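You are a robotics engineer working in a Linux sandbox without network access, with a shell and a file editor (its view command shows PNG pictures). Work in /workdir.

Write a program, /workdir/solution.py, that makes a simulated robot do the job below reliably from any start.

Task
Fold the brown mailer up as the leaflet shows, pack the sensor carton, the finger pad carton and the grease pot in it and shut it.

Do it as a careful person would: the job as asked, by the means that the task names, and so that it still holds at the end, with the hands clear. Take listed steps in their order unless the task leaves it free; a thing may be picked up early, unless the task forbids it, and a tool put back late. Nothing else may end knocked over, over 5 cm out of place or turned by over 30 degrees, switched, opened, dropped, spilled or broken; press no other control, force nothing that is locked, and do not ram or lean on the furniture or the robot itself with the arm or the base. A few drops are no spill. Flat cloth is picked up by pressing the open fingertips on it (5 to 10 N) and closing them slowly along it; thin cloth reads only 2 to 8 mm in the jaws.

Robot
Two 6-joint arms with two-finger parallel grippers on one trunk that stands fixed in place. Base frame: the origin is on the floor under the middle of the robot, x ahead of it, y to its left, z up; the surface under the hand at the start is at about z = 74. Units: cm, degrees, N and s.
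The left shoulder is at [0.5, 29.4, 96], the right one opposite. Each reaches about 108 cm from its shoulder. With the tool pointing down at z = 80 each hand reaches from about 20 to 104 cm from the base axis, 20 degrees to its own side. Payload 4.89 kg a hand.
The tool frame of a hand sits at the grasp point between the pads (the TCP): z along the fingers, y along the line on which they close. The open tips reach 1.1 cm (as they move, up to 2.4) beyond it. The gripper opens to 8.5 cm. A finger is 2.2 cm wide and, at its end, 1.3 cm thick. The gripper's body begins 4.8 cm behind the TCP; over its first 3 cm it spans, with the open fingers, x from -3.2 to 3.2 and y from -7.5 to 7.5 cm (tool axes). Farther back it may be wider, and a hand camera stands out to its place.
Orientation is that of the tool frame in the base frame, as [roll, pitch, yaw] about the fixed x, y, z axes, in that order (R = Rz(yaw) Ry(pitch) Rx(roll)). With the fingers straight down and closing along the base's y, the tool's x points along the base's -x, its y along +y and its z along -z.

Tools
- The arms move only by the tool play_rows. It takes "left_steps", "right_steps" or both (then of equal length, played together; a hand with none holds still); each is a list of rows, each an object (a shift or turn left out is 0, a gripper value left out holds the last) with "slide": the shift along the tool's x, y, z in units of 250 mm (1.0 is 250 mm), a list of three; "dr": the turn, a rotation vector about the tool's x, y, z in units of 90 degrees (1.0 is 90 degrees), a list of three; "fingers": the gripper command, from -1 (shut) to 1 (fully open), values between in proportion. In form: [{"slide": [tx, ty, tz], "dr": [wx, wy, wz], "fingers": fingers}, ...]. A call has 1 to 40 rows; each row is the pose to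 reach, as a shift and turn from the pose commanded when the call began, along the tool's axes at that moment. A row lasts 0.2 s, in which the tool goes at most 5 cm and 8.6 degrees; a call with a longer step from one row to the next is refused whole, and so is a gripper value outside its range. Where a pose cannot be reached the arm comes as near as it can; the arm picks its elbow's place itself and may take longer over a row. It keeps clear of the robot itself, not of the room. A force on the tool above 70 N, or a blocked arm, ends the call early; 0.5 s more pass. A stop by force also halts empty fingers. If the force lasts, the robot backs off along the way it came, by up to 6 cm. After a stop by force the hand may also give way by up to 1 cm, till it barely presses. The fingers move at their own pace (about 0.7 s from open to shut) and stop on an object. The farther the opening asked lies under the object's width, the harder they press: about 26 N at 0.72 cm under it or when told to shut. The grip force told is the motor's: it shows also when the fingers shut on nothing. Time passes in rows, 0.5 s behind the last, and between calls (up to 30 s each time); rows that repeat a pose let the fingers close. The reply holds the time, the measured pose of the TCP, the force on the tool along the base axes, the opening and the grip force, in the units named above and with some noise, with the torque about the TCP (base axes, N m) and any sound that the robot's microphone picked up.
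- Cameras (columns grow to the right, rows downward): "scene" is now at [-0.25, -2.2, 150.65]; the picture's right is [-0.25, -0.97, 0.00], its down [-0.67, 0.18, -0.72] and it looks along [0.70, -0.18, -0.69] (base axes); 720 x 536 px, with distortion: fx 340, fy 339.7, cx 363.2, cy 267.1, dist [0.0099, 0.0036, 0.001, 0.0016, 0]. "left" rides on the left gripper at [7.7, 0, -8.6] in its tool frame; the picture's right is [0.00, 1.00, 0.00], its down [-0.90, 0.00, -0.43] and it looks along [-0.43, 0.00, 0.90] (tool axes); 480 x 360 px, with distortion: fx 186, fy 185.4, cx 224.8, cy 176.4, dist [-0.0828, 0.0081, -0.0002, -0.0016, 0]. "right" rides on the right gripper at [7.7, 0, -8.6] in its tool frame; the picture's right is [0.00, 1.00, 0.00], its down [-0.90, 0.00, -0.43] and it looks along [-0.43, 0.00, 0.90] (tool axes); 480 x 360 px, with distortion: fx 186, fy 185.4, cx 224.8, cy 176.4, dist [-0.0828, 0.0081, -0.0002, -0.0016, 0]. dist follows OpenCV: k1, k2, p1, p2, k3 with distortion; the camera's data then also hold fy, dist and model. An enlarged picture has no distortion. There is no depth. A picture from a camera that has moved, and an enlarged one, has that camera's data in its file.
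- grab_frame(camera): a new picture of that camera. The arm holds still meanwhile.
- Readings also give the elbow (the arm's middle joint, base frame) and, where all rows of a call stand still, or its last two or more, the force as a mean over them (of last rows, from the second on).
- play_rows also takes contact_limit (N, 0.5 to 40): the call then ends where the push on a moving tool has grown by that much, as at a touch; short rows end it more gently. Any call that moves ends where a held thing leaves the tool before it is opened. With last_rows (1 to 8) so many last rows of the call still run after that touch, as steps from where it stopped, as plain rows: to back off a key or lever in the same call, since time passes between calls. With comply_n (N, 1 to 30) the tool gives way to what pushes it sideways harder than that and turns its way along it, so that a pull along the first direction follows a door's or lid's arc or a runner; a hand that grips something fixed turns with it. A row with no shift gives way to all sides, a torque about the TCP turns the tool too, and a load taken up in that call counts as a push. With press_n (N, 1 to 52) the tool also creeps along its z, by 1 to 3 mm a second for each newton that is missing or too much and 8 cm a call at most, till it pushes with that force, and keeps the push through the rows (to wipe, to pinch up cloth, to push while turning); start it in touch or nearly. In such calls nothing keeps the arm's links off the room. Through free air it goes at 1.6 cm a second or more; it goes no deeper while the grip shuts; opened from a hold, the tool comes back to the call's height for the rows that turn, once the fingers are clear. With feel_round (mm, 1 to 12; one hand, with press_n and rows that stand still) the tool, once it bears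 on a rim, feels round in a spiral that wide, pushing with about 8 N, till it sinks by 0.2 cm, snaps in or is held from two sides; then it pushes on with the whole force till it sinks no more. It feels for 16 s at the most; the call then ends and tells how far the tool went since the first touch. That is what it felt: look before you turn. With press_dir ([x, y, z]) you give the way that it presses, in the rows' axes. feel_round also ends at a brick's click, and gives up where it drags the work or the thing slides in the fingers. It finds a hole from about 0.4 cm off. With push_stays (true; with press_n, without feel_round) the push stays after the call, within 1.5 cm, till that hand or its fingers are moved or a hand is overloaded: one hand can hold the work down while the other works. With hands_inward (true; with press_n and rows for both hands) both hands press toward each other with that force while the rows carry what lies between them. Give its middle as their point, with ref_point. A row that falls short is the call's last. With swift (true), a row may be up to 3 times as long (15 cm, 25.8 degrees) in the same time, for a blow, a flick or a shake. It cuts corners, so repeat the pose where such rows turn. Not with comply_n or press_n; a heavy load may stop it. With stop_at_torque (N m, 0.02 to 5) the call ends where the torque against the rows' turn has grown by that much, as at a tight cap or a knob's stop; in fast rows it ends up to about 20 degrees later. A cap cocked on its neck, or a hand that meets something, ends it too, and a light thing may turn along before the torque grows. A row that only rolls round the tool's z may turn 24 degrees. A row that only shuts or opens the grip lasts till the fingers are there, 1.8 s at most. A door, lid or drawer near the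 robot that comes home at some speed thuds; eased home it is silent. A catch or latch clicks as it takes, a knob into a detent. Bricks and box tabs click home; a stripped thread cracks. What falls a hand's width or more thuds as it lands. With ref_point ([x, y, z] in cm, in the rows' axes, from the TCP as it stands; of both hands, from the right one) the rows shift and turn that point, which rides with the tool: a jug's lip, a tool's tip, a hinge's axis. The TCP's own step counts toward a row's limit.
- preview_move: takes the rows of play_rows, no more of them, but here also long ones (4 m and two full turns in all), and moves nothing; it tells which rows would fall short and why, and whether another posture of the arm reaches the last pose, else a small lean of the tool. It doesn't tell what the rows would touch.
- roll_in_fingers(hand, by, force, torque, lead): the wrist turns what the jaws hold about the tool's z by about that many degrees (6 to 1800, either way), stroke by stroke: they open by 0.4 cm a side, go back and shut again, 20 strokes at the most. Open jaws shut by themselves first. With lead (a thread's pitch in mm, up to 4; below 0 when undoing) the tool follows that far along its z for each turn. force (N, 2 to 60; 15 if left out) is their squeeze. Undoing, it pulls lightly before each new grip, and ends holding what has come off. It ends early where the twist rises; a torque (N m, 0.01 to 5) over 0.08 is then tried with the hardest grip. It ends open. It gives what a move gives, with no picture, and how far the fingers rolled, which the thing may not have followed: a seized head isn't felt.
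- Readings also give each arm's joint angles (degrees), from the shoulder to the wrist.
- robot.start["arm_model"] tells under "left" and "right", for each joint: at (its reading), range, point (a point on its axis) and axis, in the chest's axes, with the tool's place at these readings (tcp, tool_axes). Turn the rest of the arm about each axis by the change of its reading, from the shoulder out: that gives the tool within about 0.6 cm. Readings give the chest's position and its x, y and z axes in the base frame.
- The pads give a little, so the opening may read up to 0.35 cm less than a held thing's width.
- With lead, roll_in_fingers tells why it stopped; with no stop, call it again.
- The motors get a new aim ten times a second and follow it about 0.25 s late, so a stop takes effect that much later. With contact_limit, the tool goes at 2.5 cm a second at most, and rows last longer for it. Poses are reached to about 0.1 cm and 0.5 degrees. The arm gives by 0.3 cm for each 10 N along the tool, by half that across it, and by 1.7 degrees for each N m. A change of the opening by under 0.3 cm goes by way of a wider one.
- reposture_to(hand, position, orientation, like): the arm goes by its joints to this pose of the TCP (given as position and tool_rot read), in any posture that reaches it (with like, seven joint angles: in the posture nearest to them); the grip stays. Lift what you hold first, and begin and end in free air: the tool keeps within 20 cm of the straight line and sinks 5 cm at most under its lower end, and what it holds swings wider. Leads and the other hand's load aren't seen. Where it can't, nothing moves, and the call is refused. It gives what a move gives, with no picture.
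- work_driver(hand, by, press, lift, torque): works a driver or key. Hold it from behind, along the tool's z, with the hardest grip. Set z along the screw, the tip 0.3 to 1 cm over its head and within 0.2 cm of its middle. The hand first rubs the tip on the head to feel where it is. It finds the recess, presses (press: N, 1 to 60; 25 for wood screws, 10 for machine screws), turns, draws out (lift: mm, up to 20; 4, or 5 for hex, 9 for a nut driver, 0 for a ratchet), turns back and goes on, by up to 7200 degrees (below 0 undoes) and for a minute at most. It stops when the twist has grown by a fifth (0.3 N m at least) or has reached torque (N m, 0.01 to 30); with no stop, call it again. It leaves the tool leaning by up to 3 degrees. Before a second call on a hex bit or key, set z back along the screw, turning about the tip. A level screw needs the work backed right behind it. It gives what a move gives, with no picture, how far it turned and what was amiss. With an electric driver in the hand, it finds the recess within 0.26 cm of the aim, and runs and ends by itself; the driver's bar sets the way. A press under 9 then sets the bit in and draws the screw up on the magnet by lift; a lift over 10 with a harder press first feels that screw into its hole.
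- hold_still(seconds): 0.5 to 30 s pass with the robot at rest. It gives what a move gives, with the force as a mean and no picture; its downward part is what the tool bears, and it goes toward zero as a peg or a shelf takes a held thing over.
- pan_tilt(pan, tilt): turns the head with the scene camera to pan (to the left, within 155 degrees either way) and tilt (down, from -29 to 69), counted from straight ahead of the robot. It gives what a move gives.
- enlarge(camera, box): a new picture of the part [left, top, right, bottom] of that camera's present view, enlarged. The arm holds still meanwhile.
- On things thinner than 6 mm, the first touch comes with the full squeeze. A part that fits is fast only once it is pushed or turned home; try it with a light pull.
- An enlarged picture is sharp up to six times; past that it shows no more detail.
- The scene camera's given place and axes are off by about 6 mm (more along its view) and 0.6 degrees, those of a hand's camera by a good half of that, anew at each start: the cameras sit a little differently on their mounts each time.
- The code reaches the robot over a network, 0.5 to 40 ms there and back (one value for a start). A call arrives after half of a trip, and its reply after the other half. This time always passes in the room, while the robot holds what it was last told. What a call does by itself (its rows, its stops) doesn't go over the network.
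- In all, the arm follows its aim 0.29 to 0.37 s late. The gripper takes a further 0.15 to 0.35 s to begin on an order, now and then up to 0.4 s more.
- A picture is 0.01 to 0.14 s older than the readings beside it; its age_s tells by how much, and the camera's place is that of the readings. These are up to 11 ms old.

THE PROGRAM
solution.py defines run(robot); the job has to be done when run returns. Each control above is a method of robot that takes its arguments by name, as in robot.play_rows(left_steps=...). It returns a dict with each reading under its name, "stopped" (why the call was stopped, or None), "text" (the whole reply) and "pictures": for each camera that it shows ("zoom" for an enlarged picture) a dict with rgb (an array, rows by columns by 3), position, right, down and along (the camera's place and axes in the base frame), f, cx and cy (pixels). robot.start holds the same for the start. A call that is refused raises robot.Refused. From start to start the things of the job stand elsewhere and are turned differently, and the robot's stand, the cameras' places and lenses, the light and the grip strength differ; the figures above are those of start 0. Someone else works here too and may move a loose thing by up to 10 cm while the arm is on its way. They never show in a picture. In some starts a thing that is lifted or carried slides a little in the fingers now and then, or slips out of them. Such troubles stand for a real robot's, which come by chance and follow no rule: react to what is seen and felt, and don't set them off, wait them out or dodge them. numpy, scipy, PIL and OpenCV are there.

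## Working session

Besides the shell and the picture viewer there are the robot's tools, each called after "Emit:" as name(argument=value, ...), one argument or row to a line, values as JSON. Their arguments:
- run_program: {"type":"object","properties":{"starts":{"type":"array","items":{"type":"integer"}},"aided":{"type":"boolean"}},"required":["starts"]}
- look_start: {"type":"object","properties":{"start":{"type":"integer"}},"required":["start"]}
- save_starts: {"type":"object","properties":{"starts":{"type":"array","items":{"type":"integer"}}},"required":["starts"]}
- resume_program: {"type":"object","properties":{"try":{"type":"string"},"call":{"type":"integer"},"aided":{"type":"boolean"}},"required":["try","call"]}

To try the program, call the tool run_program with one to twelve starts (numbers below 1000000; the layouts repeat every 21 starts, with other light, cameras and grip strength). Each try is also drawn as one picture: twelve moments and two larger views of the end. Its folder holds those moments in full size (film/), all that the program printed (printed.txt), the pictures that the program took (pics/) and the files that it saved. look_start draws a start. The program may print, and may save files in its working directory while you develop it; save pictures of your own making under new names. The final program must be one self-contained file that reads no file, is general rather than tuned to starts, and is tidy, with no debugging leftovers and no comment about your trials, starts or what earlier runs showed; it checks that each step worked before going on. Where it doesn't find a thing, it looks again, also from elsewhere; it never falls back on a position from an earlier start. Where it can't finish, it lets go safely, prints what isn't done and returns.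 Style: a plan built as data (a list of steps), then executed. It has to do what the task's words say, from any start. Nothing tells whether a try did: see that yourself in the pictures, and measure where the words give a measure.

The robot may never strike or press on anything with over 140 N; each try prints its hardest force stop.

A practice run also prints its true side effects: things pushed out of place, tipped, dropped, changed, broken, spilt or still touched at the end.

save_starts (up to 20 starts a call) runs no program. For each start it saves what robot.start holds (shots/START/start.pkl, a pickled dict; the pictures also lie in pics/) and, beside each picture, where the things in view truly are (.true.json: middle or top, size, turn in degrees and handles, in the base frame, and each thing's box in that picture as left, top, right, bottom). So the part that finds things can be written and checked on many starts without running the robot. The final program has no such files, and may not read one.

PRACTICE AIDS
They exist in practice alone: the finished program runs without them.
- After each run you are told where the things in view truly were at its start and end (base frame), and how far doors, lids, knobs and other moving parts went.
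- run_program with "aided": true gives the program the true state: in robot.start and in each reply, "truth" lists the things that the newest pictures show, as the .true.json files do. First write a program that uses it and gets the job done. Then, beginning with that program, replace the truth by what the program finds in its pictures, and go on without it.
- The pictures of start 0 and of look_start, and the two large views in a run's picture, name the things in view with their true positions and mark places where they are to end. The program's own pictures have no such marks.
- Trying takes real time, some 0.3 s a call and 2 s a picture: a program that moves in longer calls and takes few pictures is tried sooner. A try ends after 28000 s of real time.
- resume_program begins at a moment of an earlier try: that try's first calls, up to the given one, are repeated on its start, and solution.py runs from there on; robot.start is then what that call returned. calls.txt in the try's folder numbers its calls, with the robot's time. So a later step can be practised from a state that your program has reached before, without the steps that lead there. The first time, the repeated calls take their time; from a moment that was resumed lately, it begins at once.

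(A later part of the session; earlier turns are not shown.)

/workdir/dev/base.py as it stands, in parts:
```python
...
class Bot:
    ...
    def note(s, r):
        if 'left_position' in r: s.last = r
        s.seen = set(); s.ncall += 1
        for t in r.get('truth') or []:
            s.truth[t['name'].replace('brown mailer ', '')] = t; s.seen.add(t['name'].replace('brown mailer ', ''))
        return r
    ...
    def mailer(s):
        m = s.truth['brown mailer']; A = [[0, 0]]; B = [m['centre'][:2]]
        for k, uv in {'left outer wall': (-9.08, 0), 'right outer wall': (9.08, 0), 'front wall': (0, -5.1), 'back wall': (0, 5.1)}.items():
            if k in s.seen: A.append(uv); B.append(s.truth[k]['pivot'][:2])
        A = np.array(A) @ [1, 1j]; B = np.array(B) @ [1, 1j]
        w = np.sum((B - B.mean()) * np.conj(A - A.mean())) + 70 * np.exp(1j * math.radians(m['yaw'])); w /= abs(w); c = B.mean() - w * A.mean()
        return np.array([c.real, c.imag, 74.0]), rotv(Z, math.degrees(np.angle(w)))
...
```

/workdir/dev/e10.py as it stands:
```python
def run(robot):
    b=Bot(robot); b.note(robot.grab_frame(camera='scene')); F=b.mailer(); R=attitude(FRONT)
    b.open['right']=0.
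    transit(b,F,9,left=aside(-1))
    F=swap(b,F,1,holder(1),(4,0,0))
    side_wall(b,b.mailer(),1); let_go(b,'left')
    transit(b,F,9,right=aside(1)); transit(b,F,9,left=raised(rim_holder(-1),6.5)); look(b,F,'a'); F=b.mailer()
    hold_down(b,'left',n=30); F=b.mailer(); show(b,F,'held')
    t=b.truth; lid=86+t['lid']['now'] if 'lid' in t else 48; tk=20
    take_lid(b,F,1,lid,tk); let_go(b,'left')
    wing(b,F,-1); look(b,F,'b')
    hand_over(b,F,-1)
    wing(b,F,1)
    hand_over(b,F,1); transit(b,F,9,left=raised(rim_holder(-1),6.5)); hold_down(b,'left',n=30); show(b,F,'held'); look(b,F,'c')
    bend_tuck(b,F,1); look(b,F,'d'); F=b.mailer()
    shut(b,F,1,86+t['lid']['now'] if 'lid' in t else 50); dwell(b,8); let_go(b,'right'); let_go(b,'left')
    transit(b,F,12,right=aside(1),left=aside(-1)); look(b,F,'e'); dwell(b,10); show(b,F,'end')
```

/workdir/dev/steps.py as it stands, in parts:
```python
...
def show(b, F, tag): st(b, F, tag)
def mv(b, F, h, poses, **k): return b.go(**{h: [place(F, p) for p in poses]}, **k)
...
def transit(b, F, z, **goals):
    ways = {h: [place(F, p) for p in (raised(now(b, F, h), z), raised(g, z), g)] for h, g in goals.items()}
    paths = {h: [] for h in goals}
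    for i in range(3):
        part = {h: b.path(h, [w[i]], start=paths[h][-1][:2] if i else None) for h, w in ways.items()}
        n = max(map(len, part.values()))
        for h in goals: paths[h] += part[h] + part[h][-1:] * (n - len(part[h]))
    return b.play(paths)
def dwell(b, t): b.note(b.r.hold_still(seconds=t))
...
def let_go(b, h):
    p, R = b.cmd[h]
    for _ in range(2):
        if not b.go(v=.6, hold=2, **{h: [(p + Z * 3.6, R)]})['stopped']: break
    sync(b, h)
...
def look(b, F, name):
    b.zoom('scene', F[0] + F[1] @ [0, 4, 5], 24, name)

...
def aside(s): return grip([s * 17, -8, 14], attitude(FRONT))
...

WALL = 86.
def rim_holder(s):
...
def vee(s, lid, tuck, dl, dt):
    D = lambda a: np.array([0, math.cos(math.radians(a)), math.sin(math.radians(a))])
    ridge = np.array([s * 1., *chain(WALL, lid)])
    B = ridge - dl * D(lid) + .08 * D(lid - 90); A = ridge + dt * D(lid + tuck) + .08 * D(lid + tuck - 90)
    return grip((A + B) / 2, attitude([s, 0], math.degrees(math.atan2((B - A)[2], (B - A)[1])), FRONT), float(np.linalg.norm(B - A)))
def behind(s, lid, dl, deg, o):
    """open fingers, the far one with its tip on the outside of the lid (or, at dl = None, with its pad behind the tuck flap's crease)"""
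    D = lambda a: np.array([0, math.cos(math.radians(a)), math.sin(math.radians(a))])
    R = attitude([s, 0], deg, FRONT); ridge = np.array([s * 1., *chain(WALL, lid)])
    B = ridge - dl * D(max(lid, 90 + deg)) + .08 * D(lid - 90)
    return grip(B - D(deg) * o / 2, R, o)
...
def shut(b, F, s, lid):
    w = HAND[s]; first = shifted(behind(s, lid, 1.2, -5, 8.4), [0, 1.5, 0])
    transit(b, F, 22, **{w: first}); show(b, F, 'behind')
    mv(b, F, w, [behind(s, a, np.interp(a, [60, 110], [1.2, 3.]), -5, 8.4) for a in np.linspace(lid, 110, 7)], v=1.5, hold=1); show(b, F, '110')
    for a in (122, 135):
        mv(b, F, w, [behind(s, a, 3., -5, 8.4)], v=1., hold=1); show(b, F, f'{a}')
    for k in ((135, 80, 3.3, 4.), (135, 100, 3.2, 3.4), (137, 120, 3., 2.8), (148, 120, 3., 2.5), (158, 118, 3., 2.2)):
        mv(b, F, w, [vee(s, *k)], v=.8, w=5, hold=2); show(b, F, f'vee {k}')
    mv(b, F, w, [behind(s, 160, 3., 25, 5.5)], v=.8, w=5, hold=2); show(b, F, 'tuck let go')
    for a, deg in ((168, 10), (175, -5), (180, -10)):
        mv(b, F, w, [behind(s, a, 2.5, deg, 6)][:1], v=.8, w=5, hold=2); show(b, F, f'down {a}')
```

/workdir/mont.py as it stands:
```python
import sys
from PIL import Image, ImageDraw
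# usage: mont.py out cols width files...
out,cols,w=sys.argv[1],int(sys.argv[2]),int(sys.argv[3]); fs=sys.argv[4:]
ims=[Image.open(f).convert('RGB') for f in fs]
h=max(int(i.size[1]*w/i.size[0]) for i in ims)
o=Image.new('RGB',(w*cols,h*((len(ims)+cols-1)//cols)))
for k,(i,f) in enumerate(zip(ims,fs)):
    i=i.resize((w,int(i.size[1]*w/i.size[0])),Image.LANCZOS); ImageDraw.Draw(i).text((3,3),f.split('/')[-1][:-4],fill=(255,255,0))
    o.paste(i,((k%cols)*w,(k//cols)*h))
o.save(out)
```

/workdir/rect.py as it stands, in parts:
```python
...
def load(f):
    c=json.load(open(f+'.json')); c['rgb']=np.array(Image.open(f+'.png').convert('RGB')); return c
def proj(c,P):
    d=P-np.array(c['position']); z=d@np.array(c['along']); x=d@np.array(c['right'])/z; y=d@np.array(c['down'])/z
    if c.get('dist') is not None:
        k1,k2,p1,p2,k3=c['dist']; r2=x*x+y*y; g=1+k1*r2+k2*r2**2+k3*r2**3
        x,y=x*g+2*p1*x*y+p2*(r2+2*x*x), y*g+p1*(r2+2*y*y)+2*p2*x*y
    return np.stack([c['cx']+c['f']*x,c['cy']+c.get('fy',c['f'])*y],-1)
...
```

Emit:
resume_program(
  try="027_start10",
  call=130,
  aided=true,
)

```text
start 10: the program ran to its end; ended at 591 s after 111 calls; force stops 0; side effects: spares box flap is still touched; picture: runs/031_start10/film.png
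truly, at the start (base frame, cm): brown mailer middle [66.2, -15.5, 74.1], turned -122.0 degrees; sensor carton middle [94.8, -1.0, 75.1], turned -81.0 degrees; brown mailer inside top [66.5, -15.7, 74.2], turned -122.0 degrees; finger pad carton middle [87.6, 19.1, 75.0], turned 163.0 degrees; grease pot middle [69.8, -39.6, 75.2], turned -21.0 degrees; brown mailer right inner wall middle [57.0, -30.2, 74.1], turned to -0.0 degrees (shut 90.0, open 0.0); brown mailer right wall top middle [58.5, -27.8, 74.1], turned to -0.0 degrees (shut 90.0, open 0.0); brown mailer right outer wall middle [60.0, -25.4, 74.1], turned to -0.0 degrees (shut 90.0, open 0.0); brown mailer right back ear middle [66.7, -28.9, 74.1], turned to 0.0 degrees (shut 90.0, open 0.0); brown mailer right front ear middle [53.9, -20.9, 74.1], turned to -0.0 degrees (shut 90.0, open 0.0); brown mailer right lid wing middle [73.9, -32.3, 74.1], turned to 0.0 degrees (shut 90.0, open 0.0); brown mailer back wall middle [72.7, -19.6, 74.1], turned to -0.0 degrees (shut 90.0, open 0.0); brown mailer front wall middle [59.7, -11.4, 74.1], turned to 0.0 degrees (shut 90.0, open 0.0); brown mailer lid middle [79.1, -23.6, 74.1], turned to -0.0 degrees (shut 90.0, open 0.0); brown mailer left front ear middle [65.6, -2.2, 74.1], turned to -0.0 degrees (shut 90.0, open 0.0); brown mailer tuck flap middle [85.3, -27.5, 74.1], turned to -0.0 degrees (shut 90.0, open 0.0)
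truly, at the end (base frame, cm): brown mailer middle [54.2, -33.4, 74.3], turned 166.0 degrees; sensor carton middle [94.8, -1.0, 75.1], turned -81.0 degrees; finger pad carton middle [87.6, 19.1, 75.0], turned 163.0 degrees; grease pot middle [69.8, -39.6, 75.2], turned -21.0 degrees; brown mailer tuck flap middle [54.6, -31.0, 87.8], turned to -52.3 degrees (shut 90.0, open 0.0); brown mailer lid middle [53.7, -34.8, 82.5], turned to 57.3 degrees (shut 90.0, open 0.0); brown mailer right lid wing middle [46.0, -31.6, 80.9], turned to 87.8 degrees (shut 90.0, open 0.0); brown mailer right wall top middle [45.5, -31.2, 79.3], turned to 88.8 degrees (shut 90.0, open 0.0); brown mailer front wall middle [55.5, -28.2, 76.8], turned to 86.6 degrees (shut 90.0, open 0.0); brown mailer left lid wing middle [62.0, -35.6, 81.2], turned to 90.5 degrees (shut 90.0, open 0.0); brown mailer right inner wall middle [45.9, -31.3, 76.8], turned to 90.4 degrees (shut 90.0, open 0.0); brown mailer right front ear middle [46.3, -28.3, 76.7], turned to 89.4 degrees (shut 90.0, open 0.0); brown mailer right outer wall middle [45.4, -31.2, 76.7], turned to 89.4 degrees (shut 90.0, open 0.0); brown mailer back wall middle [52.9, -38.5, 76.9], turned to 85.3 degrees (shut 90.0, open 0.0); brown mailer right back ear middle [44.8, -34.2, 76.7], turned to 89.4 degrees (shut 90.0, open 0.0); brown mailer left wall top middle [62.8, -35.5, 79.6], turned to 96.0 degrees (shut 90.0, open 0.0)
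truly, parts that move: brown mailer right inner wall turns from 90 (shut) to 0 (open) degrees: -0 at the start, -62.7 to 97.4 on the way, 90.4 at the end; brown mailer right wall top turns from 90 (shut) to 0 (open) degrees: -0 at the start, -0 to 126.6 on the way, 88.8 at the end; brown mailer right outer wall turns from 90 (shut) to 0 (open) degrees: -0 at the start, -0.1 to 89.5 on the way, 89.4 at the end; brown mailer right back ear turns from 90 (shut) to 0 (open) degrees: 0 at the start, 0 to 91.4 on the way, 89.4 at the end; brown mailer right front ear turns from 90 (shut) to 0 (open) degrees: -0 at the start, -0 to 101.6 on the way, 89.4 at the end; brown mailer right lid wing turns from 90 (shut) to 0 (open) degrees: 0 at the start, 0 to 148.1 on the way, 87.8 at the end; brown mailer back wall turns from 90 (shut) to 0 (open) degrees: -0 at the start, -0 to 91.5 on the way, 85.3 at the end; brown mailer front wall turns from 90 (shut) to 0 (open) degrees: 0 at the start, 0 to 86.6 on the way, 86.6 at the end
```

```bash
cd /workdir && ./lg 120 | sed -n '7,$p' | grep -v CHECK; d=$(ls -d runs/* | tail -1); python3 mont.py m0.png 3 500 $d/[a-e].png
```

```text
#17 358s pinched r:[14.58 -0.49 1.18] F[-9.6 1.2 -0.9] RIW=44
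#19 368s up r:[9.32 -0.54 5.84] F[0.1 -1.3 -5.7] RIW=17 ROW=86 RWT=1
#20 370s back r:[12.81 -0.51 4.33] F[-2.7 -0.5 -2.0] RIW=48 ROW=46 RWT=11
#21 371s press 5.4 r:[12.81 -0.51 4.32] F[0.5 -0.8 1.1]
#22 372s press 5.2 r:[12.73 -0.49 4.40] F[5.0 -3.5 6.4]
#23 374s press 5.0
#24 375s press 4.8 l:[-4.75 -1.27 0.39] F[0.1 1.3 40.0] r:[12.69 -0.46 4.39] F[13.6 -7.5 16.8] RIW=46 RWT=14
#25 376s press 4.6 r:[12.50 -0.48 4.11] F[10.3 -4.3 10.3] RIW=-14 ROW=43 RWT=78
#26 377s press 4.4 r:[12.32 -0.44 4.00] F[11.6 -5.3 10.8] RIW=-36 RWT=101
#27 378s press 4.2 r:[12.20 -0.45 3.87] F[12.5 -2.3 12.0] RIW=-58 RWT=122
#28 383s dwelt RIW=-63 RWT=127
#29 386s open r:[11.07 -0.50 3.80] F[1.0 0.1 0.0] RFE=102 RIW=-25 ROW=48 RWT=81
#30 387s off r:[9.09 -0.54 10.29] F[-0.9 -0.0 0.9] RFE=92 RWT=72
#31 390s V r:[16.63 0.84 5.01] F[0.3 0.3 -0.3]
#32 393s V 4 r:[11.66 0.97 5.08] F[-0.2 1.6 0.6] ROW=64 RWT=83
#33 394s V 2 r:[9.61 1.03 4.97] F[-0.4 -0.8 0.3] RIW=-23 ROW=79 RWT=85
#34 396s V 0 r:[7.57 1.01 5.08] F[0.3 0.4 0.3] RIW=-21 ROW=87 RWT=89
#35 398s straddle (3.2, 30, 4.3) r:[7.36 1.05 4.37] F[0.4 -0.4 0.1] RIW=-9 ROW=84 RWT=102
#36 399s straddle (3.0, 15, 4.0) r:[7.22 1.02 3.67] F[0.7 -0.5 0.8] RFE=97 RIW=26 ROW=88 RWT=86
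#37 401s straddle (2.4, 0, 3.3) r:[7.56 0.99 2.46] F[-0.5 0.2 1.7] RBE=89 RFE=89 RIW=38 RWT=100
#38 402s straddle (2.1, 0, 2.2) r:[8.05 1.00 2.12] F[-0.6 0.9 -0.4] RIW=54
#39 404s straddle (2.0, 0, 1.2) r:[8.30 0.92 2.03] F[-7.5 -2.4 1.4] RIW=69 RWT=96
#40 406s squeezed r:[8.70 0.94 2.06] F[-3.2 -2.1 3.4] RIW=97 ROW=90 RWT=83
   !! heard: click
#41 408s down r:[8.70 0.95 2.02] F[-0.2 -4.3 12.7] RIW=92 RWT=88
#42 409s opened r:[8.83 1.01 1.72] F[-0.8 -0.2 -0.2]
#43 411s free r:[8.73 0.91 8.99] F[0.1 0.9 -0.5]
#50 424s held l:[-9.44 -3.43 5.18] F[-1.9 -1.3 29.0] r:[17.06 -8.32 14.03] F[0.4 -0.1 0.0] LIW=84 LWT=96 M=[63.6, -15.8, 74.2] -104.0 t1
#52 430s straddle r:[2.75 12.51 14.05] F[-0.2 0.4 -0.2] TF=22
#53 433s pinched TF=20
#54 435s upright r:[2.85 5.38 16.53] F[0.1 1.2 -1.3] BW=88 L=1
#56 439s down r:[2.85 5.37 14.24] F[-0.2 0.9 0.6] L=-2 TF=13
#57 441s on lid TF=1
#59 448s behind wing l:[-11.64 7.58 11.57] F[-0.3 -0.6 -1.0]
#60 450s wing 45 l:[-11.47 4.24 10.47] F[-1.4 0.7 -0.6] LLW=36
#61 452s wing 90 l:[-9.06 2.15 10.36] F[-0.9 0.8 0.1] LLW=85
#62 455s wing 152 l:[-5.99 2.79 10.55] F[0.4 0.1 0.0] LLW=153
#64 466s free l:[-15.85 1.28 12.47] F[0.4 0.0 -0.2] LLW=91
#67 474s both l:[-3.00 5.45 14.12] F[0.3 -1.6 -0.2]
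#69 479s handed r:[15.61 5.20 21.68] F[-0.6 0.3 0.2]
#70 483s behind wing r:[11.47 7.44 11.65] F[-0.1 0.2 0.5]
#71 486s wing 45 r:[11.29 4.03 10.53] F[1.0 0.9 0.0] RLW=40
#72 488s wing 90 r:[8.91 1.85 10.49] F[0.6 1.0 0.7] RLW=86
#73 490s wing 152 l:[-3.04 5.50 14.11] F[-0.5 0.4 2.4] r:[5.80 2.53 10.49] F[0.4 -0.7 -0.7] RLW=148 M=[63.9, -15.8, 74.1] -104.0 t0
#75 502s free r:[15.78 1.24 12.55] F[-0.8 0.6 0.1] RLW=88
#77 509s both l:[-2.99 5.39 14.12] F[0.7 -3.4 2.5] r:[2.97 5.33 14.03] F[-0.2 3.3 0.3]
#79 513s handed l:[-15.94 5.49 21.65] F[0.1 -0.6 -0.1] M=[63.6, -15.8, 74.1] -104.0 t0
#82 520s held l:[-9.76 -3.43 5.11] F[-1.7 -1.8 29.9] r:[2.97 5.19 14.08] F[0.2 -0.1 -0.7]
#86 527s on tuck r:[2.98 5.30 16.85] F[1.4 0.9 2.8] BW=90
#88 536s bent r:[3.00 11.28 12.17] F[4.3 2.6 2.6] BW=92 L=-52 TF=121
#89 538s eased r:[3.02 7.31 15.66] F[3.5 1.7 4.0] L=-22 TF=71
#90 539s open r:[2.93 7.21 15.57] F[0.9 0.3 0.7] TF=64
#91 541s free r:[2.94 2.45 19.49] F[0.0 -0.4 -0.2]
#93 544s behind r:[0.97 7.00 13.22] F[0.1 0.1 -0.2]
#94 546s 110 r:[0.97 -1.28 12.05] F[-0.4 0.1 0.0] L=17
#95 548s 122 r:[0.94 -2.58 11.42] F[0.1 1.6 0.2] L=29
#96 549s 135 r:[0.97 -3.85 10.45] F[0.1 1.3 -0.3] L=42
#97 551s vee (135, 80, 3.3, 4.0) r:[0.96 -1.96 10.40] F[1.7 4.3 5.4] L=34 TF=79
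#98 552s vee (135, 100, 3.2, 3.4) r:[1.00 -1.14 10.34] F[1.5 10.4 6.7] L=29 TF=96
#99 554s vee (137, 120, 3.0, 2.8) l:[-9.78 -3.37 5.10] F[-1.5 -4.7 32.1] r:[1.02 -0.84 10.15] F[-0.9 10.3 4.8] TF=106 M=[63.3, -15.8, 74.1] -106.0 t0
#100 556s vee (148, 120, 3.0, 2.5) r:[0.99 -1.67 9.26] F[0.2 8.6 11.3] L=37 TF=102
#101 557s vee (158, 118, 3.0, 2.2) r:[0.99 -2.42 8.44] F[0.6 3.4 15.9] L=46 TF=97
#102 559s tuck let go l:[-9.77 -3.39 5.10] F[-1.5 -2.2 29.4] r:[1.08 -3.40 7.10] F[-1.2 9.3 9.0] L=55 TF=72
#103 560s down 168 r:[1.05 -4.85 7.14] F[0.6 3.1 8.7] L=63 TF=35
#104 562s down 175 r:[1.11 -5.32 6.11] F[-0.4 -2.0 2.1] stopped in row 5 (right hand): the held LBE=91 LFE=91 L=90 TF=-31 M=[63.7, -15.8, 74.1] -104.0 t0
#105 563s down 180 r:[1.00 -4.94 5.89] F[0.3 -1.7 2.4] L=96 TF=-49
#111 591s end l:[-17.08 -8.06 13.97] F[0.9 -0.1 0.5] r:[16.88 -7.86 13.97] F[-0.3 -0.6 0.2] BW=85 L=57 RIW=90 TF=-52 M=[54.2, -33.4, 74.3] 166.0 t1
```

View /workdir/m0.png

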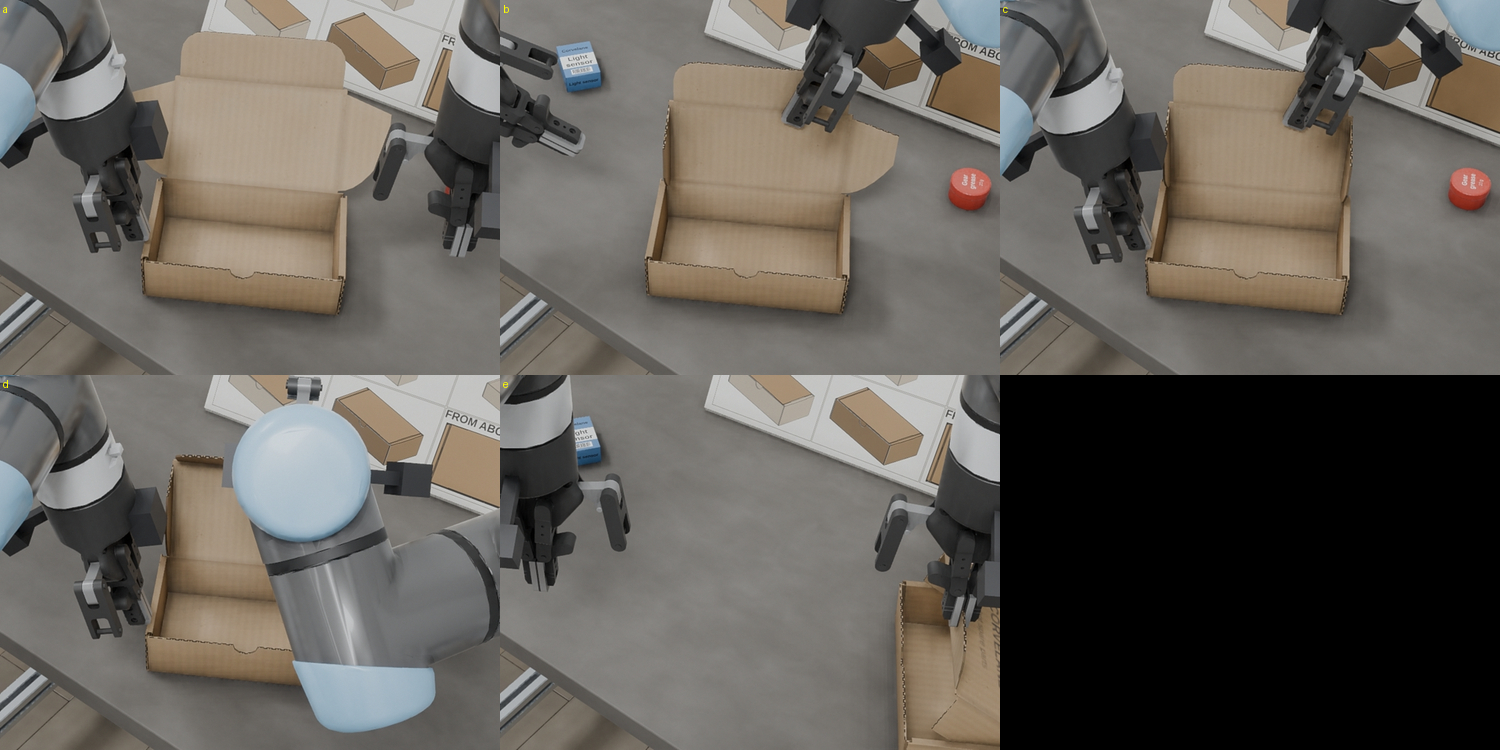

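```bash
cd /workdir; d=runs/031_start10; grep -E '^#(9[3-9]|10[0-5]) ' $d/log.txt | sed -E 's/l:.*r:/r:/; s/(FW|L[BFIO][A-Z]*|R[BFIO][A-Z]*|[LR]WT)=[-0-9?]+ //g' | cut -c1-170; ls $d/film; sed -n '220,236p' $d/calls.txt | tr '\n' ' '
```

```text
#93 544s behind r:[0.97 7.00 13.22] F[0.1 0.1 -0.2]  BW=92 LLW=91 L=-22 RLW=88 TF=64 M=[63.7, -15.8, 74.1] -104.0 t0
#94 546s 110 r:[0.97 -1.28 12.05] F[-0.4 0.1 0.0]  BW=92? LLW=91 L=17 RLW=88 TF=64 M=[63.7, -15.8, 74.1] -104.0 t0
#95 548s 122 r:[0.94 -2.58 11.42] F[0.1 1.6 0.2]  BW=92? LLW=91 L=29 RLW=88 TF=64 M=[63.6, -15.8, 74.1] -104.0 t0
#96 549s 135 r:[0.97 -3.85 10.45] F[0.1 1.3 -0.3]  BW=92? LLW=91 L=42 RLW=88 TF=64 M=[63.6, -15.8, 74.1] -104.0 t0
#97 551s vee (135, 80, 3.3, 4.0) r:[0.96 -1.96 10.40] F[1.7 4.3 5.4]  BW=92? LLW=91 L=34 RLW=88 TF=79 M=[63.6, -15.8, 74.1] -105.0 t0
#98 552s vee (135, 100, 3.2, 3.4) r:[1.00 -1.14 10.34] F[1.5 10.4 6.7]  BW=92? LLW=91 L=29 RLW=88 TF=96 M=[63.4, -15.8, 74.1] -105.0 t0
#99 554s vee (137, 120, 3.0, 2.8) r:[1.02 -0.84 10.15] F[-0.9 10.3 4.8]  BW=92? LLW=91 L=28 RLW=88 TF=106 M=[63.3, -15.8, 74.1] -106.0 t0
#100 556s vee (148, 120, 3.0, 2.5) r:[0.99 -1.67 9.26] F[0.2 8.6 11.3]  BW=92? LLW=91 L=37 RLW=88 TF=102 M=[63.3, -15.8, 74.1] -106.0 t0
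#101 557s vee (158, 118, 3.0, 2.2) r:[0.99 -2.42 8.44] F[0.6 3.4 15.9]  BW=92? LLW=91 L=46 RLW=88 TF=97 M=[63.3, -15.8, 74.1] -106.0 t0
#102 559s tuck let go r:[1.08 -3.40 7.10] F[-1.2 9.3 9.0]  BW=92? LLW=91 L=55 RLW=88 TF=72 M=[63.2, -15.8, 74.1] -106.0 t0
#103 560s down 168 r:[1.05 -4.85 7.14] F[0.6 3.1 8.7]  BW=92? LLW=91 L=63 RLW=88 TF=35 M=[63.2, -15.8, 74.1] -106.0 t0
#104 562s down 175 r:[1.11 -5.32 6.11] F[-0.4 -2.0 2.1] stopped in row 5 (right hand): the held  BW=92? LLW=91 L=90 RLW=88? TF=-31 M=[63.7, -15.8, 74.1] -104.0 t0
#105 563s down 180 r:[1.00 -4.94 5.89] F[0.3 -1.7 2.4]  BW=92? LLW=91 L=96 RLW=88? TF=-49 M=[63.7, -15.8, 74.1] -104.0 t0
00_324s.png
01_324s.png
02_349s.png
03_368s.png
04_387s.png
05_408s.png
06_443s.png
07_471s.png
08_499s.png
09_527s.png
10_591s.png
11_591s.png
220 539.2 s play_rows 221 541.0 s play_rows 222 541.0 s enlarge 223 543.9 s play_rows 224 546.4 s play_rows 225 547.6 s play_rows 226 548.8 s play_rows 227 551.0 s play_rows 228 552.4 s play_rows 229 554.4 s play_rows 230 555.8 s play_rows 231 557.2 s play_rows 232 558.9 s play_rows 233 560.5 s play_rows 234 561.9 s play_rows 235 563.3 s play_rows 236 571.8 s hold_still 
```

```bash
cd /workdir; python3 - <<'E'
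s=open('dev/steps.py').read()
s=s.replace("WALL = 86.","WALL = 88.")
a=s.index("    for a in (122, 135):")
s=s[:a]+'''    mv(b, F, w, [behind(s, 125, 3., -12, 8.4), behind(s, 143, 3., -20, 8.4)], v=1., hold=1); show(b, F, '143')
    mv(b, F, w, [behind(s, 143, 3., -20, o) for o in (7.5, 6.5, 5.7, 5.2)], hold=3); show(b, F, 'narrow')
    for k in ((143, 64, 3., 3.2), (143, 80, 3., 2.9), (143, 98, 3., 2.6), (144, 116, 3., 2.3), (152, 116, 3., 2.2), (160, 114, 3., 1.9)):
        mv(b, F, w, [vee(s, *k)], v=.4, w=4, hold=2); show(b, F, f"vee {k} {b.last[w + '_opening']}")
    mv(b, F, w, [behind(s, 163, 3., 20, 4.5)], v=.4, w=4, hold=2); show(b, F, 'tuck let go')
    for a, deg in ((168, 5), (175, -8), (180, -10)):
        mv(b, F, w, [behind(s, a, 2.5, deg, 4.5)][:1], v=.5, w=5, hold=2); show(b, F, f'down {a}')
'''
open('dev/steps.py','w').write(s)
open('dev/e11.py','w').write('''def run(robot):
    b=Bot(robot); b.note(robot.grab_frame(camera='scene')); F=b.mailer(); b.open['left']=0.; show(b,F,'start')
    shut(b,F,1,70); dwell(b,8); show(b,F,'dwelt'); look(b,F,'d'); let_go(b,'right'); show(b,F,'let go'); let_go(b,'left')
    transit(b,F,20,right=aside(1),left=aside(-1)); look(b,F,'e'); dwell(b,10); show(b,F,'end'); dwell(b,30); show(b,F,'end')
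''')
E
./mk dev/base.py dev/kin.py dev/model.py dev/steps.py dev/e11.py
```

```text
(no output)
```

Emit:
resume_program(
  try="031_start10",
  call=221,
  aided=true,
)

```text
start 10: the program ran to its end; ended at 628 s after 24 calls; force stops 0; side effects: none; picture: runs/032_start10/film.png
truly, at the start (base frame, cm): brown mailer middle [66.2, -15.5, 74.1], turned -122.0 degrees; sensor carton middle [94.8, -1.0, 75.1], turned -81.0 degrees; brown mailer inside top [66.5, -15.7, 74.2], turned -122.0 degrees; finger pad carton middle [87.6, 19.1, 75.0], turned 163.0 degrees; grease pot middle [69.8, -39.6, 75.2], turned -21.0 degrees; brown mailer right inner wall middle [57.0, -30.2, 74.1], turned to -0.0 degrees (shut 90.0, open 0.0); brown mailer right wall top middle [58.5, -27.8, 74.1], turned to -0.0 degrees (shut 90.0, open 0.0); brown mailer right outer wall middle [60.0, -25.4, 74.1], turned to -0.0 degrees (shut 90.0, open 0.0); brown mailer right back ear middle [66.7, -28.9, 74.1], turned to 0.0 degrees (shut 90.0, open 0.0); brown mailer right front ear middle [53.9, -20.9, 74.1], turned to -0.0 degrees (shut 90.0, open 0.0); brown mailer right lid wing middle [73.9, -32.3, 74.1], turned to 0.0 degrees (shut 90.0, open 0.0); brown mailer back wall middle [72.7, -19.6, 74.1], turned to -0.0 degrees (shut 90.0, open 0.0); brown mailer front wall middle [59.7, -11.4, 74.1], turned to 0.0 degrees (shut 90.0, open 0.0); brown mailer lid middle [79.1, -23.6, 74.1], turned to -0.0 degrees (shut 90.0, open 0.0); brown mailer left front ear middle [65.6, -2.2, 74.1], turned to -0.0 degrees (shut 90.0, open 0.0); brown mailer tuck flap middle [85.3, -27.5, 74.1], turned to -0.0 degrees (shut 90.0, open 0.0)
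truly, at the end (base frame, cm): brown mailer middle [63.8, -15.8, 74.1], turned -104.0 degrees; sensor carton middle [94.8, -1.0, 75.1], turned -81.0 degrees; brown mailer inside top [64.2, -15.9, 74.2], turned -104.0 degrees; finger pad carton middle [87.6, 19.1, 75.0], turned 163.0 degrees; grease pot middle [69.8, -39.6, 75.2], turned -21.0 degrees; brown mailer left wall top middle [65.9, -7.1, 79.3], turned to 96.5 degrees (shut 90.0, open 0.0); brown mailer right wall top middle [61.7, -24.4, 79.3], turned to 88.7 degrees (shut 90.0, open 0.0); brown mailer left front ear middle [62.9, -6.4, 76.7], turned to 89.5 degrees (shut 90.0, open 0.0); brown mailer right front ear middle [58.7, -23.6, 76.7], turned to 89.4 degrees (shut 90.0, open 0.0); brown mailer left lid wing middle [65.6, -7.8, 77.3], turned to 91.3 degrees (shut 90.0, open 0.0); brown mailer left outer wall middle [65.9, -6.9, 76.7], turned to 89.5 degrees (shut 90.0, open 0.0); brown mailer right lid wing middle [61.7, -23.8, 77.3], turned to 88.8 degrees (shut 90.0, open 0.0); brown mailer right outer wall middle [61.6, -24.6, 76.7], turned to 89.5 degrees (shut 90.0, open 0.0); brown mailer left inner wall middle [65.8, -7.4, 76.7], turned to 82.7 degrees (shut 90.0, open 0.0); brown mailer right inner wall middle [61.7, -24.1, 76.8], turned to 90.5 degrees (shut 90.0, open 0.0); brown mailer right back ear middle [64.4, -25.0, 76.5], turned to 89.5 degrees (shut 90.0, open 0.0)
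truly, parts that move: brown mailer right inner wall turns from 90 (shut) to 0 (open) degrees: -0 at the start, -52.7 to 105 on the way, 90.5 at the end; brown mailer right wall top turns from 90 (shut) to 0 (open) degrees: -0 at the start, -0 to 117.5 on the way, 88.7 at the end; brown mailer right outer wall turns from 90 (shut) to 0 (open) degrees: -0 at the start, -0.1 to 89.8 on the way, 89.5 at the end; brown mailer right back ear turns from 90 (shut) to 0 (open) degrees: 0 at the start, 0 to 91.4 on the way, 89.5 at the end; brown mailer right front ear turns from 90 (shut) to 0 (open) degrees: -0 at the start, -0 to 102.1 on the way, 89.4 at the end; brown mailer right lid wing turns from 90 (shut) to 0 (open) degrees: 0 at the start, 0 to 147.3 on the way, 88.8 at the end; brown mailer back wall turns from 90 (shut) to 0 (open) degrees: -0 at the start, -0 to 91.5 on the way, 91.5 at the end; brown mailer front wall turns from 90 (shut) to 0 (open) degrees: 0 at the start, 0 to 85.9 on the way, 85.7 at the end
```

```bash
cd /workdir && ./lg 120 | grep -v CHECK; d=$(ls -d runs/* | tail -1); python3 mont.py m0.png 2 600 $d/[a-e].png
```

```text
/workdir/runs/032_start10
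#1 544s start l:[-9.71 -3.61 5.10] F[-0.8 -0.2 28.9] r:[3.01 2.20 19.52] F[0.4 -0.1 -0.2] BW=92 FW=86 LBE=90 LIW=83 LLW=91 LOW=90 LWT=96 L=-21 RLW=87 RWT=89 TF=64 M=[63.9, -15.8, 74.1] -104.0 t0
#2 547s behind r:[0.95 6.29 13.93] F[-0.4 0.4 0.5]
#3 549s 110 r:[0.87 -1.11 12.30] F[-0.2 1.1 0.4] L=14
#4 551s 143 r:[0.92 -4.07 11.02] F[1.1 0.6 0.6] L=48 RFE=89
#5 553s narrow r:[0.98 -2.60 10.48] F[0.1 0.2 1.0]
#6 555s vee (143, 64, 3.0, 3.2) 5.37 r:[1.04 -2.87 9.78] F[-0.3 0.1 0.9] TF=72
#7 556s vee (143, 80, 3.0, 2.9) 4.68 r:[1.03 -2.53 9.62] F[0.7 -0.2 -0.2] TF=86
#8 558s vee (143, 98, 3.0, 2.6) 3.8 r:[1.03 -2.13 9.37] F[1.5 -1.1 0.7] TF=104
#9 559s vee (144, 116, 3.0, 2.3) 2.81 r:[1.00 -1.76 9.21] F[2.1 -0.2 1.4] L=50 TF=125
#10 561s vee (152, 116, 3.0, 2.2) 2.81 r:[1.00 -2.20 8.30] F[0.1 -0.9 1.9] L=58
#11 562s vee (160, 114, 3.0, 1.9) 3.0 r:[0.93 -2.55 7.36] F[-0.4 0.7 1.7] L=66 TF=122
#12 564s tuck let go r:[1.00 -3.45 6.63] F[-0.4 1.5 1.3] L=69 TF=100
#13 566s down 168 r:[0.94 -4.20 6.80] F[0.6 0.7 1.4] L=75
#14 567s down 175 r:[0.98 -4.37 6.50] F[0.0 -0.5 0.7] L=82 RLW=89 TF=95
#15 569s down 180 r:[0.96 -4.37 5.82] F[0.0 0.2 0.8] L=89 TF=90
#16 577s dwelt
#19 580s let go r:[0.93 -4.33 9.45] F[-0.1 -0.5 -0.6] LFE=90
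#23 598s end l:[-16.89 -7.97 13.96] F[0.6 -0.7 0.6] r:[16.99 -8.13 14.15] F[0.0 0.0 -0.3] RIW=90 ROW=90
#24 628s end
```

View /workdir/m0.png

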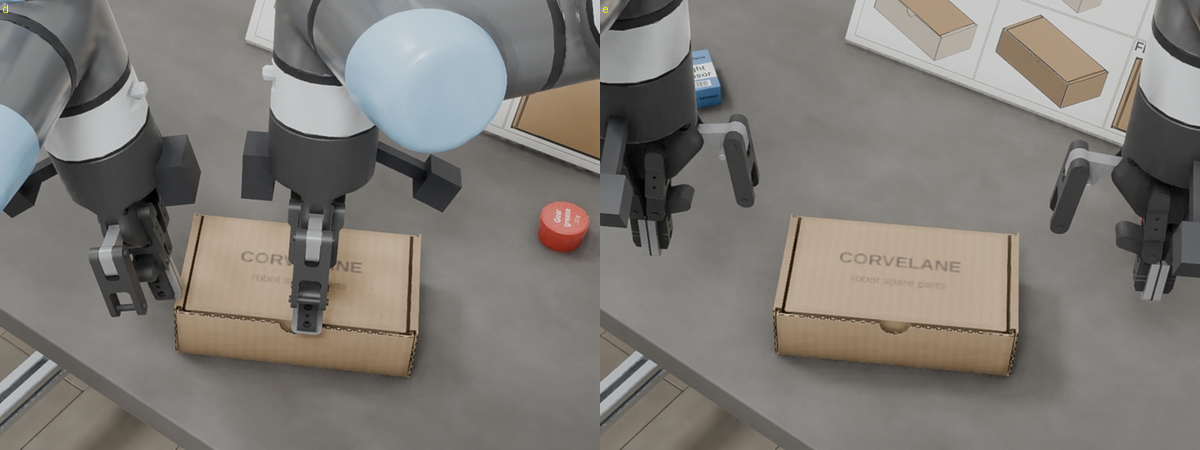

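```bash
cd /workdir; cp dev/steps.py dev/steps_032.py; cat bev.py rect.py show_true.py; ls shots; cat shots/0/pics/000_scene.true.json | python3 -c "
import json,sys
d=json.load(sys.stdin); print(d.keys()); print([t['name'] for t in d['things']]); print([t for t in d['things'] if 'mailer' not in t['name']][:2])"
```

```text
import numpy as np,cv2
from PIL import Image
from rect import load,proj
S=2.6
x=np.arange(140,0,-1/S); y=np.arange(110,-90,-1/S); Y,X=np.meshgrid(y,x)
P=np.stack([X,Y,0*X+74],-1)
ims=[]
for s in range(20):
    c=load(f'shots/{s}/pics/000_scene'); q=proj(c,P).astype(np.float32)
    im=cv2.remap(c['rgb'],q[...,0],q[...,1],cv2.INTER_LINEAR)
    for sy in (42,-42):
        cv2.circle(im,(int((110-sy)*S),int(134*S)),int(80*S),(0,0,255),1); cv2.circle(im,(int((110-sy)*S),int(134*S)),4,(0,0,255),-1)
    cv2.putText(im,str(s),(5,20),0,.7,(255,0,0),2)
    ims.append(im)
Image.fromarray(np.vstack([np.hstack(ims[i*4:i*4+4]) for i in range(5)])).save('v.png')
import json,numpy as np,cv2
from PIL import Image
def load(f):
    c=json.load(open(f+'.json')); c['rgb']=np.array(Image.open(f+'.png').convert('RGB')); return c
def proj(c,P):
    d=P-np.array(c['position']); z=d@np.array(c['along']); x=d@np.array(c['right'])/z; y=d@np.array(c['down'])/z
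    if c.get('dist') is not None:
        k1,k2,p1,p2,k3=c['dist']; r2=x*x+y*y; g=1+k1*r2+k2*r2**2+k3*r2**3
        x,y=x*g+2*p1*x*y+p2*(r2+2*x*x), y*g+p1*(r2+2*y*y)+2*p2*x*y
    return np.stack([c['cx']+c['f']*x,c['cy']+c.get('fy',c['f'])*y],-1)
if __name__=='__main__':
    a=np.radians(-122); M=np.array([[np.cos(a),-np.sin(a),0],[np.sin(a),np.cos(a),0],[0,0,1]]); c0=np.array([66.2,-15.5,74.15])
    S=36
    u=np.arange(-21,21,1/S); v=np.arange(26,-12,-1/S); U,V=np.meshgrid(u,v)
    P=np.stack([U,V,0*U],-1)@M.T+c0
    import glob
    out=np.zeros(U.shape+(3,),np.uint8)
    for f in sorted(glob.glob('runs/003_start10/pics/*zoom.png'))[:6]:
        c=load(f[:-4]); q=proj(c,P).astype(np.float32)
        im=cv2.remap(c['rgb'],q[...,0],q[...,1],cv2.INTER_LINEAR); ok=(q[...,0]>1)&(q[...,0]<718)&(q[...,1]>1)&(q[...,1]<538)
        out[ok]=im[ok]
    Image.fromarray(out).save('rect_raw.png')
    for k in range(-20,21,2): cv2.line(out,((k+21)*S,0),((k+21)*S,out.shape[0]),(0,0,255),1); cv2.putText(out,str(k),((k+21)*S+2,12),0,.45,(255,255,0))
    for k in range(-10,26,2): cv2.line(out,(0,(26-k)*S),(out.shape[1],(26-k)*S),(0,0,255),1); cv2.putText(out,str(k),(2,(26-k)*S-2),0,.45,(255,255,0))
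    Image.fromarray(out).save('v.png')
    im=np.array(Image.open('rect_raw.png')).astype(float)
    m=((im[...,0]-im[...,2])>22).astype(np.uint8)
    cs,_=cv2.findContours(m,cv2.RETR_CCOMP,cv2.CHAIN_APPROX_NONE)
    for c in sorted(cs,key=cv2.contourArea)[::-1][:4]:
        p=cv2.approxPolyDP(c,2.5,True)[:,0]; print([(round(float(x/S-21),2),round(float(26-y/S),2)) for x,y in p])
import json,sys,glob
for s in sys.argv[1:]:
    T={}
    for f in glob.glob(f'shots/{s}/pics/*.true.json'):
        for t in json.load(open(f))['things']:
            T[t['name']]=t
    print('==',s)
    for k in sorted(T):
        t=dict(T[k]); t.pop('box',None); t.pop('name'); print(k,t)
0
1
10
11
12
13
14
15
16
17
18
19
2
3
4
5
6
7
8
9
dict_keys(['time_s', 'things'])
['brown mailer', 'sensor carton', 'brown mailer inside', 'finger pad carton', 'grease pot', 'brown mailer left inner wall', 'brown mailer left front ear', 'brown mailer left wall top', 'brown mailer left outer wall', 'brown mailer left back ear', 'brown mailer front wall', 'brown mailer tuck flap', 'brown mailer back wall', 'brown mailer left lid wing', 'brown mailer lid', 'brown mailer right front ear']
[{'name': 'sensor carton', 'centre': [96.7, 7.2, 75.1], 'size': [4.0, 6.0, 2.2], 'yaw': 80.0, 'tilt': 0, 'foot_top_z': [74.0, 76.2], 'box': [256, 237, 271, 253]}, {'name': 'finger pad carton', 'centre': [100.7, -6.7, 75.0], 'size': [3.6, 5.4, 2.0], 'yaw': -49.0, 'tilt': 0, 'foot_top_z': [74.0, 76.0], 'box': [293, 225, 311, 239]}]
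```

Emit:
save_starts(
  starts=[20],
)

```text
shots/20: start.pkl, pics/000_scene.true.json, pics/000_right.true.json, pics/000_left.true.json
```

```bash
cd /workdir && cat > bev.py <<'E'
import numpy as np,cv2,json,glob
from PIL import Image
from rect import load,proj
S=2.5
x=np.arange(140,15,-1/S); y=np.arange(0,150,1/S)
ims=[]
for s in range(21):
    T={}
    for f in glob.glob(f'shots/{s}/pics/*.true.json'):
        for t in json.load(open(f))['things']: T[t['name']]=t
    m=T['brown mailer']; y0=115 if m['centre'][1]>20 else 60
    Y,X=np.meshgrid(y0-y,x); P=np.stack([X,Y,0*X+74],-1)
    c=load(f'shots/{s}/pics/000_scene'); q=proj(c,P).astype(np.float32)
    im=cv2.remap(c['rgb'],q[...,0],q[...,1],cv2.INTER_LINEAR)
    px=lambda p:(int((y0-p[1])*S),int((140-p[0])*S))
    for sy in (42,-42): cv2.circle(im,px((6,sy)),int(92*S),(0,0,255),1)
    out=f"{s}: M {m['centre'][:2]} {m['yaw']:.0f}"
    for n,col in (('sensor carton',(0,0,255)),('finger pad carton',(255,200,0)),('grease pot',(255,0,0))):
        if n in T:
            p=T[n]['centre']; cv2.circle(im,px(p),12,col,1); out+=f" | {n[0]} {p[0]:.0f},{p[1]:.0f} d={min(np.hypot(p[0]-6,p[1]-sy) for sy in (42,-42)):.0f}"
        else: out+=f' | {n[0]} ?'
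    print(out)
    cv2.putText(im,str(s),(5,20),0,.7,(255,0,0),2)
    ims.append(im)
ims+=[ims[0]*0]*4
Image.fromarray(np.vstack([np.hstack(ims[i*5:i*5+5]) for i in range(5)])).save('v.png')
E
python3 bev.py
```

```text
0: M [76.9, -23.4] 18 | s 97,7 d=97 | f 101,-7 d=101 | g 56,-40 d=51
1: M [79.1, -15.7] -148 | s 98,-3 d=100 | f 104,-12 d=103 | g 59,-44 d=53
2: M [55.7, 56.0] -136 | s 47,75 d=53 | f 60,80 d=66 | g 47,13 d=50
3: M [81.5, -19.0] 43 | s 87,11 d=86 | f 92,2 d=94 | g 47,-21 d=46
4: M [80.6, -10.5] 150 | s 88,6 d=89 | f 106,11 d=105 | g 70,-39 d=64
5: M [71.0, -1.5] -127 | s 86,24 d=82 | f 96,14 d=94 | g 49,-12 d=53
6: M [72.5, -5.3] 172 | s 95,15 d=93 | f 100,-0 d=102 | g 53,-29 d=49
7: M [67.8, -19.6] 39 | s 89,20 d=86 | f 102,0 d=104 | g 49,-34 d=44
8: M [72.0, -1.6] -114 | s 91,-1 d=95 | f 97,22 d=94 | g 44,-16 d=46
9: M [73.3, -17.4] 21 | s 86,16 d=85 | f 94,11 d=93 | g 59,-36 d=53
10: M [66.2, -15.5] -122 | s 95,-1 d=98 | f 88,19 d=85 | g 70,-40 d=64
11: M [60.6, 52.3] 95 | s 55,79 d=61 | f 44,76 d=51 | g 57,17 d=57
12: M [64.6, 37.9] -114 | s 55,72 d=58 | f 82,71 d=81 | g 69,7 d=72
13: M [77.7, -16.5] 70 | s 84,8 d=85 | f 96,11 d=95 | g 52,-25 d=49
14: M [50.6, 44.7] -107 | s 64,62 d=61 | f 41,74 d=47 | g 61,19 d=59
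15: M [82.4, -3.2] 74 | s 100,22 d=96 | f 107,18 d=104 | g 58,-20 d=57
16: M [78.5, -18.4] 18 | s 106,16 d=103 | f 89,16 d=87 | g 57,-18 d=57
17: M [49.6, 46.0] 27 | s 47,82 d=57 | f 61,74 d=63 | g 40,24 d=38
18: M [83.6, -2.5] 146 | s 93,19 d=90 | f 103,8 d=103 | g 69,-31 d=64
19: M [71.7, -23.9] 14 | s 82,6 d=84 | f 100,8 d=100 | g 50,-31 d=46
20: M [64.6, -10.8] -139 | s 92,12 d=91 | f 89,-2 d=92 | g 62,-35 d=57
```

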